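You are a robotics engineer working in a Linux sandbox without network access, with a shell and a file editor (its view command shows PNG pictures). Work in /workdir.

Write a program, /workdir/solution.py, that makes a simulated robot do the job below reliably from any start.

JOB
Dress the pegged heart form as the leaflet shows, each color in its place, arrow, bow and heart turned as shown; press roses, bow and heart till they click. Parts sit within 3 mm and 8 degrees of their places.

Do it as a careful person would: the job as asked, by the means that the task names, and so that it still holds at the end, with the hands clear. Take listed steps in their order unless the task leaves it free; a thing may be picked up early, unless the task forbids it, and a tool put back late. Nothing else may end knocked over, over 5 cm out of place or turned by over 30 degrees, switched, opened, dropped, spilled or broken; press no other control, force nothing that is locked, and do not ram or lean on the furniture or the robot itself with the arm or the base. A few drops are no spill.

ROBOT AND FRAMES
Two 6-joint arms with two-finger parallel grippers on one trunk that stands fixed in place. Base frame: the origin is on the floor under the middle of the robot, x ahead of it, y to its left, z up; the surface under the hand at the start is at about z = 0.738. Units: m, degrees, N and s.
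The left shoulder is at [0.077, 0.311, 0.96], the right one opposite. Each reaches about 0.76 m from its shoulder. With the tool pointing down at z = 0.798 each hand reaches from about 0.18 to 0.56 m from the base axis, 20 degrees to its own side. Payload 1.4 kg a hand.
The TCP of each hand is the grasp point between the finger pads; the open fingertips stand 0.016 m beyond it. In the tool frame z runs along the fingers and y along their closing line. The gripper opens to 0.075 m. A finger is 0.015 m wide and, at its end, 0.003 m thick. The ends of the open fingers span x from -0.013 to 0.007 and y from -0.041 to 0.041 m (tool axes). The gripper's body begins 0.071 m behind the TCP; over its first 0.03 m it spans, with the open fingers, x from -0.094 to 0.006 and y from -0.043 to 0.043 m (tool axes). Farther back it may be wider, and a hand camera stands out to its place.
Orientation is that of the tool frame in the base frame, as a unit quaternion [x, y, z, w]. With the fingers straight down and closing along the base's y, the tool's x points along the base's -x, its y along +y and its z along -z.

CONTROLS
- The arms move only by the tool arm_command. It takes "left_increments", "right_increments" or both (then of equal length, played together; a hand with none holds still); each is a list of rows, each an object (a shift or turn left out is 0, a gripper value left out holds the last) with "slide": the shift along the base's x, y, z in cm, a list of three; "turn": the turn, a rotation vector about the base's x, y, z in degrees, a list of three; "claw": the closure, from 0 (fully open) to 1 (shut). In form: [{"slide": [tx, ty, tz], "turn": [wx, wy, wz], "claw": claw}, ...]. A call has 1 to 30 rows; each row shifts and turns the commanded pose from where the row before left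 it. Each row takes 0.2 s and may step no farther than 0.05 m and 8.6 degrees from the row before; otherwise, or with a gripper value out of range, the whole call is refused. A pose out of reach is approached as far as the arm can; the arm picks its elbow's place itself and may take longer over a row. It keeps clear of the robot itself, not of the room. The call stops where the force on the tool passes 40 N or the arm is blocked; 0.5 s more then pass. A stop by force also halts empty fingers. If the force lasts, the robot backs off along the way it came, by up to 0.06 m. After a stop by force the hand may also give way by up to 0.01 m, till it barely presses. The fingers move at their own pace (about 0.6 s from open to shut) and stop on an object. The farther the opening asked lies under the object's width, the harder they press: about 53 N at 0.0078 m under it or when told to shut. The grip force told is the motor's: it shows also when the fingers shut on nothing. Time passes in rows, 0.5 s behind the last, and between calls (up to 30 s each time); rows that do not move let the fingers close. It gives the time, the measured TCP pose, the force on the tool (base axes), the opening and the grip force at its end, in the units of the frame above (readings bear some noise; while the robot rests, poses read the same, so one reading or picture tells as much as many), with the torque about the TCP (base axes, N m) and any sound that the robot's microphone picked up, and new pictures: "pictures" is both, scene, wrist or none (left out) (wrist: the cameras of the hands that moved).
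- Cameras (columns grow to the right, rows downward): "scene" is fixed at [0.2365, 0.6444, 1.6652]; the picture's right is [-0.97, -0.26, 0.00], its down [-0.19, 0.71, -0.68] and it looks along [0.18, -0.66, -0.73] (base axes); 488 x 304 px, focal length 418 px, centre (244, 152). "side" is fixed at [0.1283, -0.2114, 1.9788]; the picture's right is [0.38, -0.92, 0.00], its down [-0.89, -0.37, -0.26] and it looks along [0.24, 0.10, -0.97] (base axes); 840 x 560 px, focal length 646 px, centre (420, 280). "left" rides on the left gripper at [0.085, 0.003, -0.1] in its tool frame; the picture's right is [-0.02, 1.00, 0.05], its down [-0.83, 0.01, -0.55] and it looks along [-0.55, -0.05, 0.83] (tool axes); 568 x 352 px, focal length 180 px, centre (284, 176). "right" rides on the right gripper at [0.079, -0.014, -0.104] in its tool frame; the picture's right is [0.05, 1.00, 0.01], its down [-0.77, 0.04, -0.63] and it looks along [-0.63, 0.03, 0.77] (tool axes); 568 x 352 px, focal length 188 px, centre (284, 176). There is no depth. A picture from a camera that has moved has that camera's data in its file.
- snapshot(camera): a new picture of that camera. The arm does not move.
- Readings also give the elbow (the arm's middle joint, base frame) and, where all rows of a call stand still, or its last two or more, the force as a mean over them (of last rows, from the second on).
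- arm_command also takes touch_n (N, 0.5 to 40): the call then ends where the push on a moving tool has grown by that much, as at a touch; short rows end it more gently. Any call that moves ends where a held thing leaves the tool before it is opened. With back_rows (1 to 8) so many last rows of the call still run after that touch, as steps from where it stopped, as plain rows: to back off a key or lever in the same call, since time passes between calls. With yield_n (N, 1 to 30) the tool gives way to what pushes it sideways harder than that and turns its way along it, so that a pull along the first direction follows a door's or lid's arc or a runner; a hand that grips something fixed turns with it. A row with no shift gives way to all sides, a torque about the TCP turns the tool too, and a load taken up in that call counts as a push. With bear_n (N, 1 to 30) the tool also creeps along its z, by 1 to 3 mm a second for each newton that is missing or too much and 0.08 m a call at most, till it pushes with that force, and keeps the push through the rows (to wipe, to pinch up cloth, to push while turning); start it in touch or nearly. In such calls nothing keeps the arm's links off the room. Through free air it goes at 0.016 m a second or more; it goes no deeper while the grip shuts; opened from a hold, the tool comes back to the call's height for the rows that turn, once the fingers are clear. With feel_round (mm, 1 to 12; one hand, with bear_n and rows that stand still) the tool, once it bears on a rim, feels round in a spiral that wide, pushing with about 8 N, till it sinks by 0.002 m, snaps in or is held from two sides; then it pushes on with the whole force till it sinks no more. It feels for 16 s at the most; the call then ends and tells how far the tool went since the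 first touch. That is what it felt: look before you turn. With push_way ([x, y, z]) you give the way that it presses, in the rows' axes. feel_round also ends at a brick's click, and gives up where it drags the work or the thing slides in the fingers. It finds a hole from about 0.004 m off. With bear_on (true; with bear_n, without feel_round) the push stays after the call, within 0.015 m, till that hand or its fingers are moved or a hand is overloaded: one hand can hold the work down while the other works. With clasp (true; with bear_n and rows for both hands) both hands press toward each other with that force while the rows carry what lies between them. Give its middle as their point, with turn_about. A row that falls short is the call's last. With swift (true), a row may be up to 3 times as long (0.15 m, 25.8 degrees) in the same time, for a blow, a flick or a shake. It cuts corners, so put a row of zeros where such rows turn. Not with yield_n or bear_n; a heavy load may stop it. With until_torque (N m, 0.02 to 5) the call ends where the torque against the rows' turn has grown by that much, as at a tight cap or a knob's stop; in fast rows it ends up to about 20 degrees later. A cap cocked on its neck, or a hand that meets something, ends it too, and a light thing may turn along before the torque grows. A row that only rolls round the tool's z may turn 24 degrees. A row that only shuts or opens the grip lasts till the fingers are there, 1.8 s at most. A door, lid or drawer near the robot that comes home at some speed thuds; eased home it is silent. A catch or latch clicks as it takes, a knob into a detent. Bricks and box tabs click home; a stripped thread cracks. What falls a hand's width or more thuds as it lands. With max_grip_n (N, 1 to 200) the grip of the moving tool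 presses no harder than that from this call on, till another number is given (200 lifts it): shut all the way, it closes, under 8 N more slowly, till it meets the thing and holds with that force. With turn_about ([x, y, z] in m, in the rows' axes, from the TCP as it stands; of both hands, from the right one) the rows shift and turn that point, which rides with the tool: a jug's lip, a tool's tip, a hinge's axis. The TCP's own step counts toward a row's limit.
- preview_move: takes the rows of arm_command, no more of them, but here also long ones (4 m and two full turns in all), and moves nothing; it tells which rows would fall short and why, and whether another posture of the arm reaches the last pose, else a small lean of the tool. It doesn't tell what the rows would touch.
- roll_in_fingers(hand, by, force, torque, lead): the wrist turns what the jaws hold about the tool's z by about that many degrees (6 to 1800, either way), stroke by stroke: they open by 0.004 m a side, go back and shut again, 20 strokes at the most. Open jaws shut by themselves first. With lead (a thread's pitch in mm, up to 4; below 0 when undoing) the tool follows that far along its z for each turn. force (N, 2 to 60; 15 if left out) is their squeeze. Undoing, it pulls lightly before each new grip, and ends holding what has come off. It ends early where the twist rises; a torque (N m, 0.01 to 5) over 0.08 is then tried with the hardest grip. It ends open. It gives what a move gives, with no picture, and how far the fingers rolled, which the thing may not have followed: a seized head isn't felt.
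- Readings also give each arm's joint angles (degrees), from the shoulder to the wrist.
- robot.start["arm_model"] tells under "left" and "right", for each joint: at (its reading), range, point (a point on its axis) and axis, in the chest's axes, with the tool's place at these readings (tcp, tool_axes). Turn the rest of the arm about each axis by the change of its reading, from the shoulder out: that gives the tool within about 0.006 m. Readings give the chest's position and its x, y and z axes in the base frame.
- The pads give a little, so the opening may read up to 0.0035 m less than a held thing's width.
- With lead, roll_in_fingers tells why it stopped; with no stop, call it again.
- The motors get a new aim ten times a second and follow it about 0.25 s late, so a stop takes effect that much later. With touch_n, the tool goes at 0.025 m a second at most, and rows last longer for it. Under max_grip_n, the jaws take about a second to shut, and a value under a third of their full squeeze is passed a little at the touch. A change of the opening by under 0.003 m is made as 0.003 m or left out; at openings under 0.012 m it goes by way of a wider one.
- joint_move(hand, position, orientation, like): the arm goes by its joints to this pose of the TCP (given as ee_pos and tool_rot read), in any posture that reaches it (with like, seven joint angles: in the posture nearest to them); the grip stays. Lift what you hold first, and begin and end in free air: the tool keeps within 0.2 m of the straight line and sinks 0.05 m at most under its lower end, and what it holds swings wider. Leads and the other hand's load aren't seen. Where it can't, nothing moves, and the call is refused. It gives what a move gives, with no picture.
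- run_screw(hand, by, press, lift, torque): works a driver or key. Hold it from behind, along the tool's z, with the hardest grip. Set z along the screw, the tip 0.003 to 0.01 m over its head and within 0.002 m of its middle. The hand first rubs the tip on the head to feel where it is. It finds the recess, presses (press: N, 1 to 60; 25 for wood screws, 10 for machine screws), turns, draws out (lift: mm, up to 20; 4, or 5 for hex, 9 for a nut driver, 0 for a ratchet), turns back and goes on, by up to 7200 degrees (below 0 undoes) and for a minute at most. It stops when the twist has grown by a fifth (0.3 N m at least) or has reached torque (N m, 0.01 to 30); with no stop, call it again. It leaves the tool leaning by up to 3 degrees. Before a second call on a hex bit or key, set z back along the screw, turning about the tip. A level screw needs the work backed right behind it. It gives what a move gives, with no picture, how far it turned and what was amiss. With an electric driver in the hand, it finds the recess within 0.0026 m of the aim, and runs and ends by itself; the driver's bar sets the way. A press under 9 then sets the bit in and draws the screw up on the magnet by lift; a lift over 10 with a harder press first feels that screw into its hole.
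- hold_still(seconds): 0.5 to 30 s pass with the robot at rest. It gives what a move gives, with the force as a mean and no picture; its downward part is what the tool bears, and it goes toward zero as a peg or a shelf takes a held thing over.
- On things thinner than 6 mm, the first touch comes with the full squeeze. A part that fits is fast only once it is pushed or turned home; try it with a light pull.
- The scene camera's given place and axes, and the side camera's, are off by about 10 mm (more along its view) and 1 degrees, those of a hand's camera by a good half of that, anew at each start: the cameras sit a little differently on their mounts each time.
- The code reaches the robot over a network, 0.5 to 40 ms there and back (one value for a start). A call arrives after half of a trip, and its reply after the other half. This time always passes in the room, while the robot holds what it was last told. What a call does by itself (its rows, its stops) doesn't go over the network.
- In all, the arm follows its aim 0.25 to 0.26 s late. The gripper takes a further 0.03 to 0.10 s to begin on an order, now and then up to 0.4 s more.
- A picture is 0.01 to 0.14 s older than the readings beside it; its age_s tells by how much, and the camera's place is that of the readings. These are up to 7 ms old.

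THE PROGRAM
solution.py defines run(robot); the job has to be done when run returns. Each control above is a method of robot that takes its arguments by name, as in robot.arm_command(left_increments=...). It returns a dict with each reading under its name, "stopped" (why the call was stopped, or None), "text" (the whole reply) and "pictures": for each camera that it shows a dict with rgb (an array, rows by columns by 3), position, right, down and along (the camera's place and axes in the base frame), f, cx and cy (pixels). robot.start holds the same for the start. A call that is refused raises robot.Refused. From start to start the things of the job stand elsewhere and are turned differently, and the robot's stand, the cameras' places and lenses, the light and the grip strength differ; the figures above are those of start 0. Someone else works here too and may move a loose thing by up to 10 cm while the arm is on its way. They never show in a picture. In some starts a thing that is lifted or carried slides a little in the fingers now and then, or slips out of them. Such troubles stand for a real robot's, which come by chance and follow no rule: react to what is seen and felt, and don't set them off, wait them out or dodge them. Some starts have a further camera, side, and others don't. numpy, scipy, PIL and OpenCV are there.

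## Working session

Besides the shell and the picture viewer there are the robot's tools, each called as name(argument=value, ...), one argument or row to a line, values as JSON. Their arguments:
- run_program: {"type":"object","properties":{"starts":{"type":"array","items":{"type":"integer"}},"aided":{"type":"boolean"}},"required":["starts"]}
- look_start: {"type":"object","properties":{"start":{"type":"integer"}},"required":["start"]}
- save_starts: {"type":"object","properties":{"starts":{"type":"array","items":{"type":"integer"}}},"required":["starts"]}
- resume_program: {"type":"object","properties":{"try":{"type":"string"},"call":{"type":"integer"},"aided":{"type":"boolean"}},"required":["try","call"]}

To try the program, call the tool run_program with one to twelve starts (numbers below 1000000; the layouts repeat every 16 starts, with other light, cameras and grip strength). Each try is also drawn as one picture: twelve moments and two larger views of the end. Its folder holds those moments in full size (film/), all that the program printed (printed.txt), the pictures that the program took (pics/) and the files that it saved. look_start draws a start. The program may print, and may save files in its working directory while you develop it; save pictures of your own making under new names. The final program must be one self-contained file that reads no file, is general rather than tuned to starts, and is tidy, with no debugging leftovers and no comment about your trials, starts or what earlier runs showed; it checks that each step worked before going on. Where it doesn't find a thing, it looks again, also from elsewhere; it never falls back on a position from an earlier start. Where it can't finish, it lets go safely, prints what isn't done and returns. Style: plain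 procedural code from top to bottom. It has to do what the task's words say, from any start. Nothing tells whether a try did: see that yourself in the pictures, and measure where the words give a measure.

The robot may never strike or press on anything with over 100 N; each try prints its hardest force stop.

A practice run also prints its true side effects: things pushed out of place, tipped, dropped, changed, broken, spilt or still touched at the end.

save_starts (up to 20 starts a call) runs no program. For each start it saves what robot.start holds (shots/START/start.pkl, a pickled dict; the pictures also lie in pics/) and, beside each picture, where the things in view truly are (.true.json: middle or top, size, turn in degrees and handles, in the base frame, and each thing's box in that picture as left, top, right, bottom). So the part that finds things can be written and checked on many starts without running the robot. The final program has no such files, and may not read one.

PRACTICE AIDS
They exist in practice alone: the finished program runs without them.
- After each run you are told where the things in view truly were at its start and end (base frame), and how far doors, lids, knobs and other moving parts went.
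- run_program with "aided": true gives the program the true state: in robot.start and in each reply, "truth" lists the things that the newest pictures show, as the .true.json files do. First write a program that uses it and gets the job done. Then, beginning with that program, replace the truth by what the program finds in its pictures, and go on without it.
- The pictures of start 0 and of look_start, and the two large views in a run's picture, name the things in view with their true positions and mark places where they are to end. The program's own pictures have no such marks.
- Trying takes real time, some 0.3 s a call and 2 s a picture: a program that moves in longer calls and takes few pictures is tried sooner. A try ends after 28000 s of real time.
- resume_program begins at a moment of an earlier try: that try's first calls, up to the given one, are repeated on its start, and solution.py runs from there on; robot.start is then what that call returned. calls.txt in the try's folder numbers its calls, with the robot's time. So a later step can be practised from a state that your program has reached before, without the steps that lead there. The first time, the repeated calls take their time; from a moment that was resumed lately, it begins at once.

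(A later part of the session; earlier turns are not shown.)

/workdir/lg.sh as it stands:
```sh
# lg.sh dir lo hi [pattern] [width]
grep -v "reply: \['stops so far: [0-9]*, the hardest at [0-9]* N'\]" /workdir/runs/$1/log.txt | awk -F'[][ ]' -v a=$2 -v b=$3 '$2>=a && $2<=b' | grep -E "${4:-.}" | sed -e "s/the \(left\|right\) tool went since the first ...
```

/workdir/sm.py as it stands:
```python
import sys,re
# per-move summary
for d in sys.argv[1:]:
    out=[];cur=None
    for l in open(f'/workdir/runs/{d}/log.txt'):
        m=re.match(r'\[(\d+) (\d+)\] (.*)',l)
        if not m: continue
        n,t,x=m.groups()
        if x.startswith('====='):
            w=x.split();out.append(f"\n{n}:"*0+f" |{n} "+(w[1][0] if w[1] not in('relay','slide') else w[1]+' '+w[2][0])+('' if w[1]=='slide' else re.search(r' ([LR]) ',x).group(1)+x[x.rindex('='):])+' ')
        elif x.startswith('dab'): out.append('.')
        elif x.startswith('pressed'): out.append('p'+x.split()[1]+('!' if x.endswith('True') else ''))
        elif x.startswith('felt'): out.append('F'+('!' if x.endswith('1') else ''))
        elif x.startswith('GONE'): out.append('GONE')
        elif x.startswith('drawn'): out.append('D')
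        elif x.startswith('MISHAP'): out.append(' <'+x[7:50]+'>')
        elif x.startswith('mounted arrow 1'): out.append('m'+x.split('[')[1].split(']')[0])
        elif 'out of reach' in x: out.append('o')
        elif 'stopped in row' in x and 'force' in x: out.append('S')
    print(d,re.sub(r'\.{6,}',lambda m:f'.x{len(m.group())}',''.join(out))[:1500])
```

run_program(
  starts=[335,333,326,332,331,323,321,329,330,334,324,328],
)

```text
start 335: the program ran to its end; ended at 925 s after 444 calls; force stops 0; side effects: none; picture: runs/030_start335/film.png
truly, at the start (base frame, m): pegged heart form middle [0.471, -0.181, 0.772], turned -75.0 degrees; cupid arrow middle [0.527, -0.602, 0.767], turned 135.0 degrees; pop-on rose middle [0.403, 0.214, 0.768], turned -103.0 degrees; pop-on rose middle [0.282, 0.162, 0.776], turned 29.0 degrees; pop-on rose middle [0.394, 0.147, 0.776], turned -153.0 degrees; pop-on rose middle [0.547, 0.101, 0.776], turned -150.0 degrees; pop-on rose middle [0.5, 0.232, 0.768], turned -102.0 degrees; pop-on rose middle [0.537, 0.027, 0.776], turned -167.0 degrees; pop-on rose middle [0.349, -0.018, 0.776], turned 116.0 degrees; pop-on rose middle [0.405, 0.045, 0.776], turned 129.0 degrees; pop-on rose middle [0.465, 0.025, 0.776], turned 162.0 degrees; pop-on rose middle [0.438, 0.104, 0.776], turned 10.0 degrees; pop-on rose middle [0.343, 0.038, 0.776], turned 38.0 degrees; ribbon bow middle [0.558, -0.412, 0.766], turned -103.0 degrees; pop-on heart middle [0.436, -0.46, 0.765], turned -171.0 degrees; wreath project board middle [0.464, -0.2, 0.753], turned -83.0 degrees
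truly, at the end (base frame, m): pegged heart form middle [0.47, -0.181, 0.772], turned -75.0 degrees; cupid arrow middle [0.484, -0.204, 0.788], turned -51.0 degrees; pop-on rose middle [0.354, -0.213, 0.796], turned -149.0 degrees; pop-on rose middle [0.502, -0.296, 0.796], turned -30.0 degrees; pop-on rose middle [0.44, -0.066, 0.796], turned -158.0 degrees; pop-on rose middle [0.543, -0.054, 0.796], turned -169.0 degrees; pop-on rose middle [0.382, -0.163, 0.796], turned -177.0 degrees; pop-on rose middle [0.403, -0.241, 0.796], turned 162.0 degrees; pop-on rose middle [0.597, -0.254, 0.796], turned 70.0 degrees; pop-on rose middle [0.452, -0.269, 0.796], turned 96.0 degrees; pop-on rose middle [0.489, -0.04, 0.796], turned 113.0 degrees; pop-on rose middle [0.6, -0.199, 0.796], turned 23.0 degrees; pop-on rose middle [0.573, -0.101, 0.796], turned -20.0 degrees; ribbon bow middle [0.552, -0.159, 0.786], turned -75.0 degrees; pop-on heart middle [0.488, -0.206, 0.797], turned -50.0 degrees; wreath project board middle [0.465, -0.2, 0.753], turned -83.0 degrees
The form is dressed.

start 333: the program ran to its end; ended at 1376 s after 627 calls; force stops 0; side effects: none; picture: runs/030_start333/film.png
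truly, at the start (base frame, m): pegged heart form middle [0.301, -0.311, 0.759], turned -119.0 degrees; cupid arrow middle [0.231, -0.739, 0.746], turned -11.0 degrees; pop-on rose middle [0.402, 0.019, 0.763], turned -25.0 degrees; pop-on rose middle [0.455, -0.153, 0.763], turned -161.0 degrees; pop-on rose middle [0.359, 0.121, 0.755], turned 106.0 degrees; pop-on rose middle [0.279, 0.038, 0.763], turned 102.0 degrees; pop-on rose middle [0.523, 0.091, 0.755], turned -87.0 degrees; pop-on rose middle [0.354, -0.13, 0.763], turned 33.0 degrees; pop-on rose middle [0.381, -0.075, 0.763], turned -85.0 degrees; pop-on rose middle [0.289, -0.095, 0.763], turned -118.0 degrees; pop-on rose middle [0.463, -0.07, 0.763], turned 53.0 degrees; pop-on rose middle [0.296, -0.025, 0.763], turned 3.0 degrees; pop-on rose middle [0.229, -0.045, 0.763], turned 2.0 degrees; ribbon bow middle [0.327, -0.554, 0.753], turned -121.0 degrees; pop-on heart middle [0.139, -0.563, 0.752], turned 116.0 degrees; wreath project board middle [0.303, -0.326, 0.74], turned -101.0 degrees
truly, at the end (base frame, m): pegged heart form middle [0.33, -0.307, 0.759], turned -121.0 degrees; cupid arrow middle [0.323, -0.331, 0.774], turned -97.0 degrees; pop-on rose middle [0.272, -0.406, 0.782], turned -144.0 degrees; pop-on rose middle [0.39, -0.21, 0.782], turned -177.0 degrees; pop-on rose middle [0.231, -0.248, 0.782], turned 143.0 degrees; pop-on rose middle [0.466, -0.274, 0.782], turned -35.0 degrees; pop-on rose middle [0.284, -0.235, 0.782], turned -169.0 degrees; pop-on rose middle [0.244, -0.301, 0.782], turned -72.0 degrees; pop-on rose middle [0.363, -0.444, 0.782], turned -133.0 degrees; pop-on rose middle [0.257, -0.353, 0.782], turned 123.0 degrees; pop-on rose middle [0.404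, -0.409, 0.782], turned 50.0 degrees; pop-on rose middle [0.454, -0.325, 0.782], turned 18.0 degrees; pop-on rose middle [0.44, -0.227, 0.782], turned -133.0 degrees; ribbon bow middle [0.397, -0.354, 0.772], turned -121.0 degrees; pop-on heart middle [0.324, -0.336, 0.782], turned -100.0 degrees; wreath project board middle [0.303, -0.326, 0.74], turned -101.0 degrees
The form is dressed.

start 326: the program ran to its end; ended at 896 s after 415 calls; force stops 0; side effects: none; picture: runs/030_start326/film.png
truly, at the start (base frame, m): pegged heart form middle [0.503, -0.092, 0.757], turned -75.0 degrees; cupid arrow middle [0.619, -0.456, 0.752], turned 53.0 degrees; pop-on rose middle [0.467, 0.15, 0.761], turned -2.0 degrees; pop-on rose middle [0.522, 0.286, 0.761], turned -122.0 degrees; pop-on rose middle [0.504, 0.335, 0.753], turned 4.0 degrees; pop-on rose middle [0.62, 0.196, 0.753], turned 35.0 degrees; pop-on rose middle [0.377, 0.213, 0.761], turned 85.0 degrees; pop-on rose middle [0.545, 0.193, 0.761], turned -83.0 degrees; pop-on rose middle [0.279, 0.147, 0.761], turned 130.0 degrees; pop-on rose middle [0.448, 0.236, 0.761], turned -73.0 degrees; pop-on rose middle [0.549, 0.131, 0.761], turned -121.0 degrees; pop-on rose middle [0.427, 0.099, 0.761], turned 108.0 degrees; pop-on rose middle [0.252, 0.262, 0.753], turned -66.0 degrees; ribbon bow middle [0.608, -0.3, 0.75], turned -97.0 degrees; pop-on heart middle [0.406, -0.295, 0.749], turned -1.0 degrees; wreath project board middle [0.49, -0.103, 0.737], turned -77.0 degrees
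truly, at the end (base frame, m): pegged heart form middle [0.476, -0.094, 0.757], turned -76.0 degrees; cupid arrow middle [0.489, -0.119, 0.773], turned -52.0 degrees; pop-on rose middle [0.508, -0.217, 0.782], turned -46.0 degrees; pop-on rose middle [0.446, 0.029, 0.782], turned -107.0 degrees; pop-on rose middle [0.351, -0.126, 0.782], turned -55.0 degrees; pop-on rose middle [0.556, 0.039, 0.782], turned 17.0 degrees; pop-on rose middle [0.382, -0.074, 0.782], turned -18.0 degrees; pop-on rose middle [0.403, -0.157, 0.782], turned -67.0 degrees; pop-on rose middle [0.609, -0.175, 0.782], turned 88.0 degrees; pop-on rose middle [0.499, 0.055, 0.782], turned -54.0 degrees; pop-on rose middle [0.587, -0.011, 0.782], turned -151.0 degrees; pop-on rose middle [0.455, -0.188, 0.782], turned 19.0 degrees; pop-on rose middle [0.613, -0.116, 0.782], turned -96.0 degrees; ribbon bow middle [0.563, -0.073, 0.771], turned -75.0 degrees; pop-on heart middle [0.494, -0.121, 0.783], turned -52.0 degrees
The form is dressed.

start 332: the program ran to its end; ended at 1301 s after 596 calls; force stops 1, the hardest at 40 N; side effects: none; picture: runs/030_start332/film.png
truly, at the start (base frame, m): pegged heart form middle [0.391, -0.303, 0.755], turned -97.0 degrees; cupid arrow middle [0.324, -0.658, 0.75], turned -9.0 degrees; pop-on rose middle [0.443, -0.123, 0.759], turned 24.0 degrees; pop-on rose middle [0.496, 0.004, 0.759], turned -156.0 degrees; pop-on rose middle [0.43, 0.154, 0.75], turned -2.0 degrees; pop-on rose middle [0.339, -0.025, 0.759], turned -148.0 degrees; pop-on rose middle [0.451, -0.048, 0.759], turned -149.0 degrees; pop-on rose middle [0.55, 0.109, 0.75], turned 136.0 degrees; pop-on rose middle [0.332, -0.08, 0.759], turned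 -98.0 degrees; pop-on rose middle [0.578, -0.016, 0.759], turned -106.0 degrees; pop-on rose middle [0.619, -0.094, 0.75], turned 130.0 degrees; pop-on rose middle [0.364, 0.06, 0.759], turned -15.0 degrees; pop-on rose middle [0.417, 0.019, 0.759], turned -22.0 degrees; ribbon bow middle [0.401, -0.525, 0.749], turned -123.0 degrees; pop-on heart middle [0.462, -0.593, 0.748], turned -16.0 degrees; wreath project board middle [0.384, -0.297, 0.736], turned -103.0 degrees
truly, at the end (base frame, m): pegged heart form middle [0.39, -0.303, 0.755], turned -97.0 degrees; cupid arrow middle [0.393, -0.327, 0.769], turned -72.0 degrees; pop-on rose middle [0.404, -0.19, 0.778], turned -19.0 degrees; pop-on rose middle [0.377, -0.416, 0.778], turned 143.0 degrees; pop-on rose middle [0.276, -0.289, 0.778], turned 34.0 degrees; pop-on rose middle [0.318, -0.256, 0.778], turned -106.0 degrees; pop-on rose middle [0.476, -0.412, 0.778], turned -164.0 degrees; pop-on rose middle [0.309, -0.332, 0.778], turned 15.0 degrees; pop-on rose middle [0.499, -0.216, 0.778], turned -173.0 degrees; pop-on rose middle [0.343, -0.374, 0.778], turned 165.0 degrees; pop-on rose middle [0.457, -0.185, 0.778], turned 103.0 degrees; pop-on rose middle [0.51, -0.268, 0.778], turned -135.0 degrees; pop-on rose middle [0.498, -0.364, 0.778], turned 38.0 degrees; ribbon bow middle [0.47, -0.313, 0.767], turned -97.0 degrees; pop-on heart middle [0.396, -0.331, 0.778], turned -73.0 degrees; wreath project board middle [0.384, -0.297, 0.736], turned -103.0 degrees
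The form is dressed.

start 331: the program ran to its end; ended at 1268 s after 590 calls; force stops 0; side effects: none; picture: runs/030_start331/film.png
truly, at the start (base frame, m): pegged heart form middle [0.472, -0.129, 0.766], turned -80.0 degrees; cupid arrow middle [0.588, -0.518, 0.762], turned 165.0 degrees; pop-on rose middle [0.547, 0.093, 0.77], turned -21.0 degrees; pop-on rose middle [0.479, 0.168, 0.77], turned 84.0 degrees; pop-on rose middle [0.372, 0.082, 0.77], turned -87.0 degrees; pop-on rose middle [0.231, 0.131, 0.77], turned -127.0 degrees; pop-on rose middle [0.52, 0.263, 0.77], turned -143.0 degrees; pop-on rose middle [0.413, 0.158, 0.77], turned 78.0 degrees; pop-on rose middle [0.249, 0.276, 0.761], turned 119.0 degrees; pop-on rose middle [0.35, 0.003, 0.77], turned 1.0 degrees; pop-on rose middle [0.582, 0.2, 0.761], turned -102.0 degrees; pop-on rose middle [0.333, 0.245, 0.761], turned -80.0 degrees; pop-on rose middle [0.423, 0.246, 0.77], turned 46.0 degrees; ribbon bow middle [0.592, -0.347, 0.76], turned -96.0 degrees; pop-on heart middle [0.466, -0.412, 0.758], turned 4.0 degrees; wreath project board middle [0.471, -0.146, 0.747], turned -76.0 degrees
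truly, at the end (base frame, m): pegged heart form middle [0.428, -0.151, 0.766], turned -76.0 degrees; cupid arrow middle [0.44, -0.174, 0.781], turned -52.0 degrees; pop-on rose middle [0.31, -0.18, 0.79], turned -52.0 degrees; pop-on rose middle [0.4, -0.036, 0.79], turned 100.0 degrees; pop-on rose middle [0.457, -0.267, 0.79], turned -119.0 degrees; pop-on rose middle [0.359, -0.21, 0.79], turned 111.0 degrees; pop-on rose middle [0.503, -0.026, 0.79], turned 178.0 degrees; pop-on rose middle [0.553, -0.227, 0.79], turned 63.0 degrees; pop-on rose middle [0.34, -0.132, 0.79], turned 6.0 degrees; pop-on rose middle [0.557, -0.172, 0.79], turned 93.0 degrees; pop-on rose middle [0.45, -0.011, 0.79], turned -85.0 degrees; pop-on rose middle [0.408, -0.239, 0.79], turned -170.0 degrees; pop-on rose middle [0.532, -0.073, 0.79], turned 13.0 degrees; ribbon bow middle [0.509, -0.132, 0.78], turned -77.0 degrees; pop-on heart middle [0.444, -0.176, 0.79], turned -53.0 degrees
Trying again: the form is not where it was
The form is dressed.

start 323: the program ran to its end; ended at 1616 s after 664 calls; force stops 0; side effects: none; picture: runs/030_start323/film.png
truly, at the start (base frame, m): pegged heart form middle [0.357, -0.09, 0.764], turned -89.0 degrees; cupid arrow middle [0.283, -0.518, 0.758], turned -34.0 degrees; pop-on rose middle [0.542, 0.273, 0.759], turned -34.0 degrees; pop-on rose middle [0.296, 0.097, 0.768], turned -109.0 degrees; pop-on rose middle [0.296, 0.262, 0.768], turned 160.0 degrees; pop-on rose middle [0.448, 0.167, 0.768], turned -53.0 degrees; pop-on rose middle [0.591, 0.115, 0.759], turned 24.0 degrees; pop-on rose middle [0.465, 0.242, 0.768], turned -117.0 degrees; pop-on rose middle [0.252, 0.171, 0.768], turned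 -140.0 degrees; pop-on rose middle [0.529, 0.168, 0.768], turned -142.0 degrees; pop-on rose middle [0.387, 0.153, 0.768], turned -63.0 degrees; pop-on rose middle [0.403, 0.36, 0.759], turned 5.0 degrees; pop-on rose middle [0.36, 0.102, 0.768], turned -15.0 degrees; ribbon bow middle [0.365, -0.347, 0.757], turned -123.0 degrees; pop-on heart middle [0.217, -0.338, 0.757], turned 79.0 degrees; wreath project board middle [0.35, -0.109, 0.745], turned -103.0 degrees
truly, at the end (base frame, m): pegged heart form middle [0.356, -0.089, 0.764], turned -89.0 degrees; cupid arrow middle [0.363, -0.115, 0.78], turned -65.0 degrees; pop-on rose middle [0.355, 0.031, 0.788], turned -35.0 degrees; pop-on rose middle [0.359, -0.21, 0.788], turned -152.0 degrees; pop-on rose middle [0.234, -0.091, 0.788], turned -79.0 degrees; pop-on rose middle [0.275, -0.131, 0.788], turned -101.0 degrees; pop-on rose middle [0.274, -0.05, 0.788], turned -78.0 degrees; pop-on rose middle [0.459, 0.017, 0.788], turned -148.0 degrees; pop-on rose middle [0.462, -0.192, 0.788], turned 164.0 degrees; pop-on rose middle [0.477, -0.036, 0.788], turned 171.0 degrees; pop-on rose middle [0.317, -0.171, 0.788], turned -91.0 degrees; pop-on rose middle [0.41, 0.044, 0.788], turned 102.0 degrees; pop-on rose middle [0.479, -0.139, 0.788], turned -17.0 degrees; ribbon bow middle [0.442, -0.087, 0.778], turned -89.0 degrees; pop-on heart middle [0.367, -0.118, 0.789], turned -65.0 degrees
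The form is dressed.

start 321: the program ran to its end; ended at 1136 s after 521 calls; force stops 0; side effects: none; picture: runs/030_start321/film.png
truly, at the start (base frame, m): pegged heart form middle [0.487, -0.19, 0.764], turned -89.0 degrees; cupid arrow middle [0.484, -0.525, 0.759], turned 24.0 degrees; pop-on rose middle [0.54, 0.106, 0.768], turned 79.0 degrees; pop-on rose middle [0.567, 0.2, 0.768], turned -23.0 degrees; pop-on rose middle [0.474, 0.254, 0.76], turned 114.0 degrees; pop-on rose middle [0.366, 0.217, 0.768], turned -170.0 degrees; pop-on rose middle [0.344, -0.011, 0.768], turned 157.0 degrees; pop-on rose middle [0.624, 0.034, 0.768], turned -152.0 degrees; pop-on rose middle [0.441, 0.05, 0.768], turned 91.0 degrees; pop-on rose middle [0.626, 0.114, 0.768], turned -23.0 degrees; pop-on rose middle [0.663, 0.201, 0.76], turned 107.0 degrees; pop-on rose middle [0.499, 0.171, 0.768], turned 129.0 degrees; pop-on rose middle [0.426, 0.129, 0.768], turned 155.0 degrees; ribbon bow middle [0.558, -0.409, 0.757], turned -108.0 degrees; pop-on heart middle [0.362, -0.411, 0.756], turned -115.0 degrees; wreath project board middle [0.484, -0.179, 0.744], turned -88.0 degrees
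truly, at the end (base frame, m): pegged heart form middle [0.485, -0.19, 0.764], turned -89.0 degrees; cupid arrow middle [0.493, -0.216, 0.78], turned -65.0 degrees; pop-on rose middle [0.488, -0.315, 0.789], turned 21.0 degrees; pop-on rose middle [0.484, -0.065, 0.789], turned -37.0 degrees; pop-on rose middle [0.359, -0.192, 0.789], turned 73.0 degrees; pop-on rose middle [0.401, -0.234, 0.789], turned 105.0 degrees; pop-on rose middle [0.596, -0.297, 0.789], turned 127.0 degrees; pop-on rose middle [0.4, -0.149, 0.789], turned 122.0 degrees; pop-on rose middle [0.592, -0.079, 0.789], turned 61.0 degrees; pop-on rose middle [0.541, -0.051, 0.789], turned 21.0 degrees; pop-on rose middle [0.444, -0.275, 0.789], turned 13.0 degrees; pop-on rose middle [0.611, -0.134, 0.789], turned 40.0 degrees; pop-on rose middle [0.613, -0.241, 0.789], turned 160.0 degrees; ribbon bow middle [0.574, -0.19, 0.778], turned -89.0 degrees; pop-on heart middle [0.497, -0.219, 0.79], turned -65.0 degrees
The form is dressed.

start 329: the program ran to its end; ended at 816 s after 413 calls; force stops 0; side effects: none; picture: runs/030_start329/film.png
truly, at the start (base frame, m): pegged heart form middle [0.347, -0.33, 0.754], turned -99.0 degrees; cupid arrow middle [0.304, -0.731, 0.746], turned -29.0 degrees; pop-on rose middle [0.431, -0.038, 0.758], turned -77.0 degrees; pop-on rose middle [0.237, -0.109, 0.758], turned -124.0 degrees; pop-on rose middle [0.345, -0.123, 0.758], turned 39.0 degrees; pop-on rose middle [0.528, -0.129, 0.758], turned -122.0 degrees; pop-on rose middle [0.358, 0.118, 0.75], turned -83.0 degrees; pop-on rose middle [0.427, 0.05, 0.758], turned -6.0 degrees; pop-on rose middle [0.251, 0.032, 0.758], turned -141.0 degrees; pop-on rose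 middle [0.438, -0.155, 0.758], turned -157.0 degrees; pop-on rose middle [0.317, -0.046, 0.758], turned 70.0 degrees; pop-on rose middle [0.535, 0.01, 0.758], turned 45.0 degrees; pop-on rose middle [0.331, 0.051, 0.758], turned 96.0 degrees; ribbon bow middle [0.388, -0.537, 0.748], turned -118.0 degrees; pop-on heart middle [0.306, -0.573, 0.747], turned -85.0 degrees; wreath project board middle [0.348, -0.312, 0.735], turned -98.0 degrees
truly, at the end (base frame, m): pegged heart form middle [0.344, -0.33, 0.754], turned -98.0 degrees; cupid arrow middle [0.347, -0.356, 0.769], turned -74.0 degrees; pop-on rose middle [0.328, -0.446, 0.778], turned -134.0 degrees; pop-on rose middle [0.227, -0.313, 0.778], turned -122.0 degrees; pop-on rose middle [0.362, -0.214, 0.778], turned 22.0 degrees; pop-on rose middle [0.43, -0.446, 0.778], turned -121.0 degrees; pop-on rose middle [0.272, -0.279, 0.778], turned -84.0 degrees; pop-on rose middle [0.46, -0.244, 0.778], turned -79.0 degrees; pop-on rose middle [0.26, -0.358, 0.778], turned 81.0 degrees; pop-on rose middle [0.294, -0.403, 0.778], turned 111.0 degrees; pop-on rose middle [0.469, -0.298, 0.778], turned -50.0 degrees; pop-on rose middle [0.417, -0.21, 0.778], turned 3.0 degrees; pop-on rose middle [0.455, -0.397, 0.778], turned 96.0 degrees; ribbon bow middle [0.427, -0.343, 0.767], turned -99.0 degrees; pop-on heart middle [0.35, -0.36, 0.778], turned -75.0 degrees; wreath project board middle [0.348, -0.312, 0.735], turned -98.0 degrees
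The form is dressed.

start 330: the program ran to its end; ended at 1343 s after 621 calls; force stops 0; side effects: none; picture: runs/030_start330/film.png
truly, at the start (base frame, m): pegged heart form middle [0.374, -0.182, 0.758], turned -67.0 degrees; cupid arrow middle [0.349, -0.509, 0.754], turned -173.0 degrees; pop-on rose middle [0.537, 0.092, 0.753], turned 59.0 degrees; pop-on rose middle [0.52, 0.262, 0.753], turned -67.0 degrees; pop-on rose middle [0.342, 0.014, 0.762], turned 65.0 degrees; pop-on rose middle [0.456, 0.166, 0.762], turned -179.0 degrees; pop-on rose middle [0.425, 0.257, 0.753], turned 62.0 degrees; pop-on rose middle [0.301, 0.099, 0.762], turned -49.0 degrees; pop-on rose middle [0.387, 0.1, 0.762], turned -29.0 degrees; pop-on rose middle [0.182, -0.031, 0.762], turned -85.0 degrees; pop-on rose middle [0.231, 0.081, 0.762], turned -81.0 degrees; pop-on rose middle [0.285, 0.177, 0.762], turned -100.0 degrees; pop-on rose middle [0.269, 0.002, 0.762], turned 72.0 degrees; ribbon bow middle [0.441, -0.411, 0.752], turned -105.0 degrees; pop-on heart middle [0.326, -0.404, 0.751], turned -98.0 degrees; wreath project board middle [0.355, -0.192, 0.739], turned -85.0 degrees
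truly, at the end (base frame, m): pegged heart form middle [0.371, -0.18, 0.758], turned -67.0 degrees; cupid arrow middle [0.386, -0.2, 0.773], turned -43.0 degrees; pop-on rose middle [0.264, -0.225, 0.781], turned 9.0 degrees; pop-on rose middle [0.328, -0.075, 0.781], turned -170.0 degrees; pop-on rose middle [0.416, -0.285, 0.781], turned 2.0 degrees; pop-on rose middle [0.424, -0.051, 0.781], turned 149.0 degrees; pop-on rose middle [0.285, -0.174, 0.781], turned -30.0 degrees; pop-on rose middle [0.5, -0.234, 0.781], turned -65.0 degrees; pop-on rose middle [0.315, -0.245, 0.781], turned -122.0 degrees; pop-on rose middle [0.372, -0.044, 0.781], turned -55.0 degrees; pop-on rose middle [0.365, -0.266, 0.781], turned 98.0 degrees; pop-on rose middle [0.459, -0.091, 0.781], turned 137.0 degrees; pop-on rose middle [0.496, -0.181, 0.781], turned 88.0 degrees; ribbon bow middle [0.445, -0.147, 0.771], turned -67.0 degrees; pop-on heart middle [0.39, -0.201, 0.782], turned -44.0 degrees; wreath project board middle [0.355, -0.192, 0.739], turned -85.0 degrees
Trying again: the hand does not get to the pink rose
The form is dressed.

start 334: the program crashed; ended at 2318 s after 1001 calls; force stops 0; side effects: none; picture: runs/030_start334/film.png
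truly, at the start (base frame, m): pegged heart form middle [0.41, -0.126, 0.761], turned -90.0 degrees; cupid arrow middle [0.323, -0.493, 0.757], turned -14.0 degrees; pop-on rose middle [0.599, 0.079, 0.765], turned 141.0 degrees; pop-on rose middle [0.559, 0.014, 0.765], turned 18.0 degrees; pop-on rose middle [0.407, 0.114, 0.765], turned -35.0 degrees; pop-on rose middle [0.327, 0.146, 0.765], turned -137.0 degrees; pop-on rose middle [0.578, 0.255, 0.756], turned -14.0 degrees; pop-on rose middle [0.343, 0.245, 0.765], turned 89.0 degrees; pop-on rose middle [0.58, 0.168, 0.765], turned 160.0 degrees; pop-on rose middle [0.411, 0.281, 0.756], turned -78.0 degrees; pop-on rose middle [0.346, 0.061, 0.765], turned -157.0 degrees; pop-on rose middle [0.486, 0.269, 0.756], turned -105.0 degrees; pop-on rose middle [0.645, 0.229, 0.756], turned -93.0 degrees; ribbon bow middle [0.431, -0.386, 0.755], turned -118.0 degrees; pop-on heart middle [0.251, -0.53, 0.754], turned -127.0 degrees; wreath project board middle [0.396, -0.147, 0.742], turned -98.0 degrees
truly, at the end (base frame, m): pegged heart form middle [0.41, -0.126, 0.761], turned -90.0 degrees; cupid arrow middle [0.323, -0.493, 0.757], turned -14.0 degrees; pop-on rose middle [0.293, -0.125, 0.784], turned 98.0 degrees; pop-on rose middle [0.411, -0.011, 0.784], turned 18.0 degrees; pop-on rose middle [0.41, -0.241, 0.784], turned -78.0 degrees; pop-on rose middle [0.508, -0.226, 0.784], turned -165.0 degrees; pop-on rose middle [0.332, -0.164, 0.784], turned -57.0 degrees; pop-on rose middle [0.332, -0.087, 0.784], turned -45.0 degrees; pop-on rose middle [0.509, -0.027, 0.784], turned 131.0 degrees; pop-on rose middle [0.411, 0.281, 0.756], turned -78.0 degrees; pop-on rose middle [0.525, -0.175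, 0.784], turned -157.0 degrees; pop-on rose middle [0.486, 0.269, 0.756], turned -105.0 degrees; pop-on rose middle [0.645, 0.229, 0.756], turned -93.0 degrees; ribbon bow middle [0.431, -0.386, 0.755], turned -118.0 degrees; pop-on heart middle [0.251, -0.53, 0.754], turned -127.0 degrees
Traceback (most recent call last):
  File "solution.py", line 2061, in run
    attempt(world, dress_form)
    ~~~~~~~^^^^^^^^^^^^^^^^^^^
  File "solution.py", line 2048, in attempt
    action(world, *arguments)
    ~~~~~~^^^^^^^^^^^^^^^^^^^
  File "solution.py", line 2031, in dress_form
    work_on(world, steps[0])
    ~~~~~~~^^^^^^^^^^^^^^^^^
  File "solution.py", line 1984, in work_on
    elif pick(world, move):
         ~~~~^^^^^^^^^^^^^
  File "solution.py", line 1760, in pick
    look_again(world, gone)
    ~~~~~~~~~~^^^^^^^^^^^^^
  File "solution.py", line 1356, in look_again
    views = study(world, near, point, 0.02, 4) + study(world, other_arm(world, near), point, 0.02, 2)
            ~~~~~^^^^^^^^^^^^^^^^^^^^^^^^^^^^^
  File "solution.py", line 978, in study
    return take_pictures(world, arm, sorted(poses, key=lambda pose: norm(pose[:3, 3] - point))[:count])
  File "solution.py", line 954, in take_pictures
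    travel(world, arm, poses.pop(nearest), OPENING, rest=3, picture=True)
    ~~~~~~^^^^^^^^^^^^^^^^^^^^^^^^^^^^^^^^^^^^^^^^^^^^^^^^^^^^^^^^^^^^^^^
  File "solution.py", line 564, in travel
    follow(arm, path[1:] or path, rest, width=width, **options)
    ~~~~~~^^^^^^^^^^^^^^^^^^^^^^^^^^^^^^^^^^^^^^^^^^^^^^^^^^^^^
  File "solution.py", line 386, in follow
    command(arm, aims + aims[-1:] * rest + [last], **options)
    ~~~~~~~^^^^^^^^^^^^^^^^^^^^^^^^^^^^^^^^^^^^^^^^^^^^^^^^^^
  File "solution.py", line 364, in command
    reply = play(arm, rows[:30], pictures="wrist" if picture and len(rows) <= 30 else "none")
  File "solution.py", line 341, in play
    reply = arm["robot"].arm_command(**{arm["name"] + "_increments": rows}, **options)
  File "solution.py", line 2080, in f
    if _time.time()-_T0>_LIMIT[0] or s.n>1000: raise TimeoutError('watchdog')
                                               ^^^^^^^^^^^^^^^^^^^^^^^^^^^^^^
TimeoutError: watchdog

start 324: the program ran to its end; ended at 834 s after 405 calls; force stops 0; side effects: none; picture: runs/030_start324/film.png
truly, at the start (base frame, m): pegged heart form middle [0.383, -0.168, 0.759], turned -99.0 degrees; cupid arrow middle [0.306, -0.48, 0.754], turned 177.0 degrees; pop-on rose middle [0.298, 0.181, 0.763], turned -164.0 degrees; pop-on rose middle [0.311, 0.098, 0.763], turned -157.0 degrees; pop-on rose middle [0.606, 0.081, 0.754], turned 179.0 degrees; pop-on rose middle [0.295, 0.032, 0.763], turned -16.0 degrees; pop-on rose middle [0.536, 0.125, 0.763], turned -146.0 degrees; pop-on rose middle [0.358, 0.008, 0.763], turned -175.0 degrees; pop-on rose middle [0.384, 0.089, 0.763], turned -85.0 degrees; pop-on rose middle [0.516, 0.059, 0.763], turned 162.0 degrees; pop-on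 rose middle [0.476, 0.11, 0.763], turned 87.0 degrees; pop-on rose middle [0.583, 0.196, 0.754], turned -26.0 degrees; pop-on rose middle [0.431, 0.026, 0.763], turned 90.0 degrees; ribbon bow middle [0.478, -0.625, 0.744], turned -32.0 degrees; pop-on heart middle [0.257, -0.421, 0.752], turned -30.0 degrees; wreath project board middle [0.365, -0.172, 0.74], turned -100.0 degrees
truly, at the end (base frame, m): pegged heart form middle [0.383, -0.168, 0.759], turned -99.0 degrees; cupid arrow middle [0.385, -0.192, 0.773], turned -74.0 degrees; pop-on rose middle [0.4, -0.058, 0.781], turned 168.0 degrees; pop-on rose middle [0.367, -0.278, 0.781], turned 115.0 degrees; pop-on rose middle [0.271, -0.151, 0.781], turned 135.0 degrees; pop-on rose middle [0.493, -0.087, 0.781], turned -106.0 degrees; pop-on rose middle [0.314, -0.119, 0.781], turned 98.0 degrees; pop-on rose middle [0.303, -0.194, 0.781], turned 168.0 degrees; pop-on rose middle [0.464, -0.278, 0.781], turned -115.0 degrees; pop-on rose middle [0.502, -0.138, 0.781], turned -154.0 degrees; pop-on rose middle [0.334, -0.237, 0.781], turned 46.0 degrees; pop-on rose middle [0.452, -0.054, 0.781], turned -42.0 degrees; pop-on rose middle [0.487, -0.232, 0.781], turned 105.0 degrees; ribbon bow middle [0.461, -0.181, 0.771], turned -99.0 degrees; pop-on heart middle [0.388, -0.196, 0.782], turned -75.0 degrees; wreath project board middle [0.365, -0.172, 0.74], turned -100.0 degrees
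The form is dressed.

start 328: the program ran to its end; ended at 1059 s after 493 calls; force stops 0; side effects: none; picture: runs/030_start328/film.png
truly, at the start (base frame, m): pegged heart form middle [0.491, 0.018, 0.767], turned -46.0 degrees; cupid arrow middle [0.651, -0.314, 0.763], turned 42.0 degrees; pop-on rose middle [0.325, 0.244, 0.771], turned 23.0 degrees; pop-on rose middle [0.586, 0.499, 0.762], turned 129.0 degrees; pop-on rose middle [0.191, 0.282, 0.771], turned -170.0 degrees; pop-on rose middle [0.24, 0.217, 0.771], turned -21.0 degrees; pop-on rose middle [0.308, 0.17, 0.771], turned -161.0 degrees; pop-on rose middle [0.267, 0.12, 0.771], turned -36.0 degrees; pop-on rose middle [0.437, 0.274, 0.771], turned 74.0 degrees; pop-on rose middle [0.332, 0.32, 0.771], turned -150.0 degrees; pop-on rose middle [0.322, 0.432, 0.762], turned -146.0 degrees; pop-on rose middle [0.496, 0.413, 0.762], turned -56.0 degrees; pop-on rose middle [0.255, 0.331, 0.771], turned -20.0 degrees; ribbon bow middle [0.661, -0.145, 0.761], turned -80.0 degrees; pop-on heart middle [0.473, -0.213, 0.76], turned -28.0 degrees; wreath project board middle [0.483, 0.021, 0.748], turned -60.0 degrees
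truly, at the end (base frame, m): pegged heart form middle [0.49, 0.018, 0.767], turned -47.0 degrees; cupid arrow middle [0.513, 0.003, 0.783], turned -22.0 degrees; pop-on rose middle [0.574, -0.069, 0.792], turned -20.0 degrees; pop-on rose middle [0.408, 0.107, 0.792], turned 50.0 degrees; pop-on rose middle [0.401, -0.066, 0.792], turned 177.0 degrees; pop-on rose middle [0.403, -0.008, 0.792], turned -22.0 degrees; pop-on rose middle [0.639, 0.013, 0.792], turned 171.0 degrees; pop-on rose middle [0.459, -0.068, 0.792], turned -112.0 degrees; pop-on rose middle [0.495, 0.166, 0.792], turned 75.0 degrees; pop-on rose middle [0.544, 0.139, 0.792], turned -164.0 degrees; pop-on rose middle [0.516, -0.07, 0.792], turned -132.0 degrees; pop-on rose middle [0.615, 0.064, 0.792], turned -118.0 degrees; pop-on rose middle [0.44, 0.153, 0.792], turned 87.0 degrees; ribbon bow middle [0.553, 0.078, 0.781], turned -46.0 degrees; pop-on heart middle [0.518, 0.004, 0.792], turned -24.0 degrees
The form is dressed.
```

```bash
cd /workdir; python3 sm.py 030_start{334,331,333,332,323,321,330,328,335} | sed -E 's/\|[0-9]+ [a-z][LR]=[0-9.]+ \.{1,3}p1[29]! ?//g' | cut -c1-900
```

```text
030_start334  |220 cL=1.8 GONE |256 pR=1.1 GONE |276 pR=1.1 GONE |295 pR=1.1 .....p12! |318 pL=2.4 GONE |336 pL=2.4 GONE |354 pL=2.4 GONE |375 pL=2.4 GONE |395 pL=2.4 GONE |416 pL=2.4 GONE |436 pL=2.4 GONE |457 pL=2.4 GONE |477 pL=2.4 GONE |498 pL=2.4 GONE |518 pL=2.4 GONE |538 pL=2.4 GONE |556 pL=2.4 GONE |576 pL=2.4 GONE |597 pL=2.4 GONE |615 pL=2.4 GONE |635 pL=2.4 GONE |656 pL=2.4 GONE |676 pL=2.4 GONE |694 pL=2.4 GONE |714 pL=2.4 GONE |734 pL=2.4 GONE |754 pL=2.4 GONE |774 pL=2.4 GONE |794 pL=2.4 GONE |816 pL=2.4 GONE |836 pL=2.4 GONE |856 pL=2.4 GONE |874 pL=2.4 GONE |894 pL=2.4 GONE |912 pL=2.4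 GONE |932 pL=2.4 GONE |952 pL=2.4 GONE |972 pL=2.4 GONE |992 pL=2.4 GONE
030_start331  |90 rR=0.6  <the form is not where it was> |261 cR=1.6 o.p19! |305 relay cL=8.0 [34.73 12.5 ] 94.0  |334 relay cL=2.1 [54.06 10.12] 0.0  |470 relay aR=4.3 [39.59  9.15] 0.0  |488 aR=2.1 Fm1.85 |511 bR=13.2  |511 relay bR=9.3 [ 52.61 -38.31] 0.0  |525 bR=3.8 .x8p12! |549 hR=0.7 .p12.p12.....p19!
030_start333  |90 slide f  |112 rR=2.0 .x6p12! |175 relay rL=6.2 [32.18 19.98] 84.0  |206 relay rR=3.8 [ 26.97 -17.12] 0.0  |275 cR=1.3 ....p19! |299 cR=3.3 ...p12..p12.p12.p38..p38. |359 relay cL=5.8 [40.72 -1.72] 84.0  |389 relay cR=6.1 [ 20.61 -48.46] 0.0  |421 cR=3.7 ....p19! |512 pR=6.2  |512 relay pR=2.0 [26.15 -4.05] 0.0  |550 aR=2.6 Fm2.91 |585 hR=1.6 .x10p32!
030_start332  |90 rR=1.0 .....p19! |152 relay rL=5.3 [38.38 22.98] 84.0  |182 relay rR=6.4 [ 27.11 -49.03] 0.0  |233 cR=1.1 ....p12! |252 cR=1.2 GONE |325 relay cR=3.1 [ 55.19 -13.59] 0.0  |418 pR=2.3 .x7SF! |452 pR=2.3 .....p19! |480 aR=0.6 FFm5.6 |511 aR=0.6 Fm2.12 |547 hR=0.9 .p12.x15p19!
030_start323  |138 rL=3.5 .x7op12! |292 pL=0.8 GONE |308 pL=0.8 GONE |364 relay pL=5.9 [36.52 21.04] 84.0  |395 relay pR=4.7 [ 24.78 -43.17] 0.0 GONE |413 relay pR=4.1 [ 23.37 -22.86] 0.0 GONE |431 relay pR=4.9 [ 30.72 -46.12] 0.0 GONE |450 relay pR=4.7 [ 28.5 -39.3] 0.0 GONE |468 relay pR=4.9 [ 32.46 -47.17] 0.0 GONE |487 relay pR=4.8 [ 29.03 -36.24] 0.0  |516 pR=2.4 GONE |536 pR=2.4 GONE |574 aR=1.2 DFm1.92 |617 hR=11.9  |617 relay hR=3.0 [ 30.8  -33.71] 0.0  
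030_start321  |174 cR=1.1 ....p12! |277 relay pL=1.2 [47.63  2.35] 0.0  |292 pR=0.7 GONE |312 relay pL=1.6 [39.45 -5.41] 0.0  |346 relay pL=4.0 [41.53  4.41] 84.0  |376 relay pR=2.1 [40.95  3.17] 0.0 GONE |394 relay pL=2.2 [47.97  5.8 ] 0.0  |443 aR=0.7 Fm1.75 |463 bR=6.0 D..p12! 
030_start330  |90 rR=0.9 .....p19! |242 pR=1.4 .....p19! |269 pR=1.7 GONE |287 pR=1.6 GONE |305 pR=1.6 .....p12! |328 pR=4.7 o.op19! |353 relay pL=7.3 [24.98  7.59] 0.0 oo <the hand does not get to the pink rose> |429 relay pR=8.4 [23.9  -5.12] 0.0 ooD |453 pR=1.7 GONE |472 pR=1.7 GONE |491 pR=1.7 GONE |537 aR=3.0 GONE |547 aR=3.0 Fm3.21 |584 hR=0.8 .....p19!
030_start328  |90 rR=1.3 .x8p12! |142 relay rL=4.2 [41.31 35.55] 0.0 o |157 rL=0.8 .x6p19! |346 aR=1.9 Fm2.85 |372 bR=35.7  |372 relay bR=15.1 [35.12 20.54] 0.0 GONE |388 bR=35.8  |388 relay bR=18.6 [32.92 16.27] 0.0 GONE |406 bR=38.4  |406 relay bR=20.6 [36.3  24.31] 0.0  |451 hR=1.3 ....p12!
030_start335  |151 cR=1.3 .. |216 cL=2.0 .x6p12! |270 pR=2.3 .....p19! |332 relay aR=3.8 [ 49.62 -44.77] 0.0  |348 aR=4.8 FFm2.39 |376 bR=5.7 ..p12.p12! |401 hR=1.3 GONE 
```

```bash
cd /workdir && ./lg.sh 030_start334 215 400 'sight|GONE|found|=====' 120; echo; ./lg.sh 030_start331 90 112 'sight|GONE|form|=====|MISHAP|reply' 120; echo;  for d in 323 330 328 335 332 321; do echo $d; grep -B2 GONE runs/030_start$d/log.txt | grep -E "sight|GONE" | sed -e 's/  */ /g' | cut -c1-110; done
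```

```text
[220 430] ===== cream rose [33.73 25.22] L tilt20>20 roll24>-66 =1.8
[222 436] sight [ 1.93 -3.84 0.11] 0.7439 [ 1.12 -3.06 1.37 -0.35] 0.3333
[222 436] GONE ['cream rose']
[236 470] found cream rose [33.88 25.04 74.68] 0 0 0.989
[236 470] ===== cream rose [33.88 25.04] L tilt20>20 roll24>-66 =1.8
[240 481] sight [ 0.46 -1.64 0.02] 0.7496 [-0.36 -1.72 2.07 0.4 ] 0.413
[241 483] sight [0.68 0.17 0.29] 0.6937 [-0.14 0.86 2.13 0.55] 0.5495
[242 484] sight [-0.44 -1.62 -0.7 ] 0.887 [ 0.46 -0.92 -0.14 -0.89] 0.5521
[256 510] ===== pink rose [34.37 6.65] R tilt20>20 roll5>41 =1.1
[260 525] sight [ 2.05 -1.86 -0.07] 0.7251 [ 0.12 -3.29 1.86 0.12] 0.3371
[260 525] GONE ['pink rose']
[276 566] found cream rose [34.33 6.52 74.68] 0 0 0.5651
[276 566] ===== pink rose [34.33 6.52] R tilt20>20 roll5>41 =1.1
[278 571] sight [-0.46 1.57 0.11] 0.5947 [-1.64 0.74 1.5 1.78] 0.3409
[278 571] GONE ['pink rose']
[295 615] found cream rose [34.4 6.2 74.68] 0 0 0.52
[295 615] ===== pink rose [34.4 6.2] R tilt20>20 roll5>41 =1.1
[297 621] sight [-0.79 5.09 0.37] 0.5463 [-1.04 6.13 -1.29 0.58] 0.3452
[298 623] sight [0.25 0.15 0.11] 0.6396 [-0.46 -0.16 1.28 -0.85] 0.4639
[299 625] sight [0.19 0.34 0.41] 0.4985 [-0.52 -0.95 2.08 -0.4 ] 0.646
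[318 658] ===== pink rose [47.78 27.83] L tilt35>35 roll2>-20 =2.4
[322 669] sight [ 1.62 -2.31 0.23] 0.3838 [ 0.04 -2.56 2.18 -1.48] 0.5294
[322 669] GONE ['pink rose']
[336 698] found cream rose [47.96 27.75 73.81] 0 0 0.7102
[336 698] ===== pink rose [47.96 27.75] L tilt35>35 roll2>-20 =2.4
[340 711] sight [ 0.28 -1.53 0.05] 0.4012 [-0.68 -1.74 1.08 0.32] 0.5098
[340 711] GONE ['pink rose']
[354 745] found cream rose [48.02 27.67 73.81] 0 0 0.689
[354 745] ===== pink rose [48.02 27.67] L tilt35>35 roll2>-20 =2.4
[358 758] sight [-0.49 -0.76 -0.05] 0.5555 [-0.93 -0.8 0.59 1.4 ] 0.5294
[359 760] sight [ 0.32 -0.54 0.25] 0.5151 [-0.13 -0.71 0.68 0.4 ] 0.6729
[360 762] sight [-0.02 -0.04 -0.03] -0.0054 [-1.08 -0.37 0.08 0.65] 0.4946
[360 762] GONE ['pink rose']
[375 797] found cream rose [48.01 27.64 73.81] 0 0 0.6352
[375 797] ===== pink rose [48.01 27.64] L tilt35>35 roll2>-20 =2.4
[379 809] sight [ 0.18 -0.93 0.03] 0.6179 [-1.59 -0.57 1.86 -0.89] 0.549
[380 811] sight [ 0.14 -0.01 0.1 ] 0.5909 [ 0.82 -0.47 -0.4 -0.21] 0.6449
[381 813] sight [-0.01 0.15 -0.06] 0.1122 [-0.62 0.85 -0.19 0.49] 0.4719
[381 813] GONE ['pink rose']
[395 848] found cream rose [47.86 27.76 73.81] 0 0 0.6998
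[395 848] ===== pink rose [47.86 27.76] L tilt35>35 roll2>-20 =2.4
[399 861] sight [ 1.51 -1.64 0.21] 0.5319 [ 0.84 -1.9 0.78 0.7 ] 0.5149
[400 863] sight [0. 0. 0.] 0.5505 [ 0.06 -0.44 0.04 -0.22] 0.6857

[90 164] ===== red rose [38.05 7.54] R tilt25>25 roll-5>-21 =0.6
[94 196] sight [-0.02 0.71 0.05] 0.8761 [-1.97 0.16 2.82 1.23] 0.6154
[95 198] sight [ 0.1 -0.57 -0.18] 0.9635 [ 0.68 1.2 -0.31 1.74] 0.6702
[96 200] sight [ 0.02 -0.26 -0.23] 1.1323 [ 0.18 0.18 -0.14 -0.38] 0.7087
[101 209] form [-11.05 -10.61 -1.91 -0.06 0.09 0.6 ] 0.0538
[101 209] MISHAP the form is not where it was
[109 225] sight [-1.55 -5.8 -0.54] 0.8762 [-2.11 -4.58 0.15 0.77] 0.6344

323
[294 580] sight [ 0.12 -0.8 0.03] 0.1755 [-1.38 -0.39 2.53 -0.83] 0.6105
[294 580] GONE ['pink rose']
[312 624] sight [ 0.5 -0.23 0.05] 0.2407 [-1.98 0.69 3.4 0.56] 0.5729
[312 624] GONE ['pink rose']
[397 858] sight [-0.24 1.64 0.31] 0.0358 [ 5.21 0.6 -0.76 -8. ] 0.5417
[397 858] GONE ['pink rose']
[415 928] sight [-0.48 1.73 0.31] -0.0554 [ 1.3 -0.43 -0.83 2.14] 0.4286
[415 928] GONE ['pink rose']
[433 1004] sight [0.52 1.11 0.31] 0.0919 [-7.51 -9.12 5.14 -3.56] 0.381
[433 1004] GONE ['pink rose']
[452 1077] sight [1.04 1.12 0.37] -0.159 [ 4.22 -2.27 0.16 -5.79] 0.44
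[452 1077] GONE ['pink rose']
[470 1153] sight [ 1.33 -0.3 0.12] 0.117 [ 4.62 -2.61 -0.17 -5.11] 0.4455
[470 1153] GONE ['pink rose']
[521 1308] sight [-1.77 -1.31 -0.2 ] 0.5149 [-1.63 -2.14 2.38 -0.17] 0.4694
[521 1308] GONE ['pink rose']
[540 1352] sight [-1.4 -0.94 -0.16] 0.5402 [-1.61 -2.3 2.76 0.01] 0.449
[540 1352] GONE ['pink rose']
330
[271 559] sight [3.61 3.76 0.37] 0.6664 [2.98 1.35 2.22 0.49] 0.4
[271 559] GONE ['pink rose']
[289 608] sight [-1.29 6.39 0.48] 0.3975 [-2.05 5.62 1.12 -0.77] 0.3596
[289 608] GONE ['pink rose']
[456 962] sight [0.15 0.24 0.11] 0.2548 [-0.26 0.48 1.26 -0.78] 0.59
[457 964] sight [ 0.04 -0.09 -0.08] 0.0502 [ 0.17 0.34 -0.86 -0.74] 0.625
[457 964] GONE ['pink rose']
[476 1013] sight [0.53 3.12 0.27] 0.3357 [-0.97 0.25 3.91 0.35] 0.6023
[477 1015] sight [-0.03 -0.17 -0.07] 0.1474 [-0.76 -1.44 1.98 -1.19] 0.6263
[477 1015] GONE ['pink rose']
[496 1068] sight [-0.05 -0.27 -0.11] 0.246 [-0.63 -1.09 1.32 0.31] 0.6162
[497 1070] sight [ 0.03 -0.2 -0.19] 0.1352 [-0.1 -0.14 -0.68 1.19] 0.6216
[497 1070] GONE ['pink rose']
[539 1160] sight [1.26 0.79 0.07] 0.0484 [ 1.25 2.12 -0.97 0.03] 0.9632
[539 1160] GONE ['arrow']
328
[374 770] sight [ 5.68 -0.34 0.22] 0.5397 [ 3.39 -4.08 4.52 1.94] 0.2029
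[374 770] GONE ['bow']
[392 835] sight [ 5.99 -1.73 -0.07] 0.5666 [18.46 8.56 -5.38 0.34] 0.7737
[392 835] GONE ['bow']
335
[404 844] sight [ 1.68 0.92 -0.1 ] 0.5862 [ 2.28 -0.88 -4.1 -13.47] 0.4831
[404 844] GONE ['heart']
332
[254 572] sight [ 1.55 -3.05 -0.19] -0.6826 [ 2.59 -4.41 -0.23 0.01] 0.0156
[254 572] GONE ['cream rose']
321
[296 589] sight [ 3.54 -1.51 0.23] -0.4823 [0. 0. 0. 0.] 0.0
[296 589] GONE ['pink rose']
[378 804] sight [-0.36 1.85 0.19] -0.113 [ 1.05 4.6 -0.51 0.15] 0.4941
[378 804] GONE ['pink rose']
```

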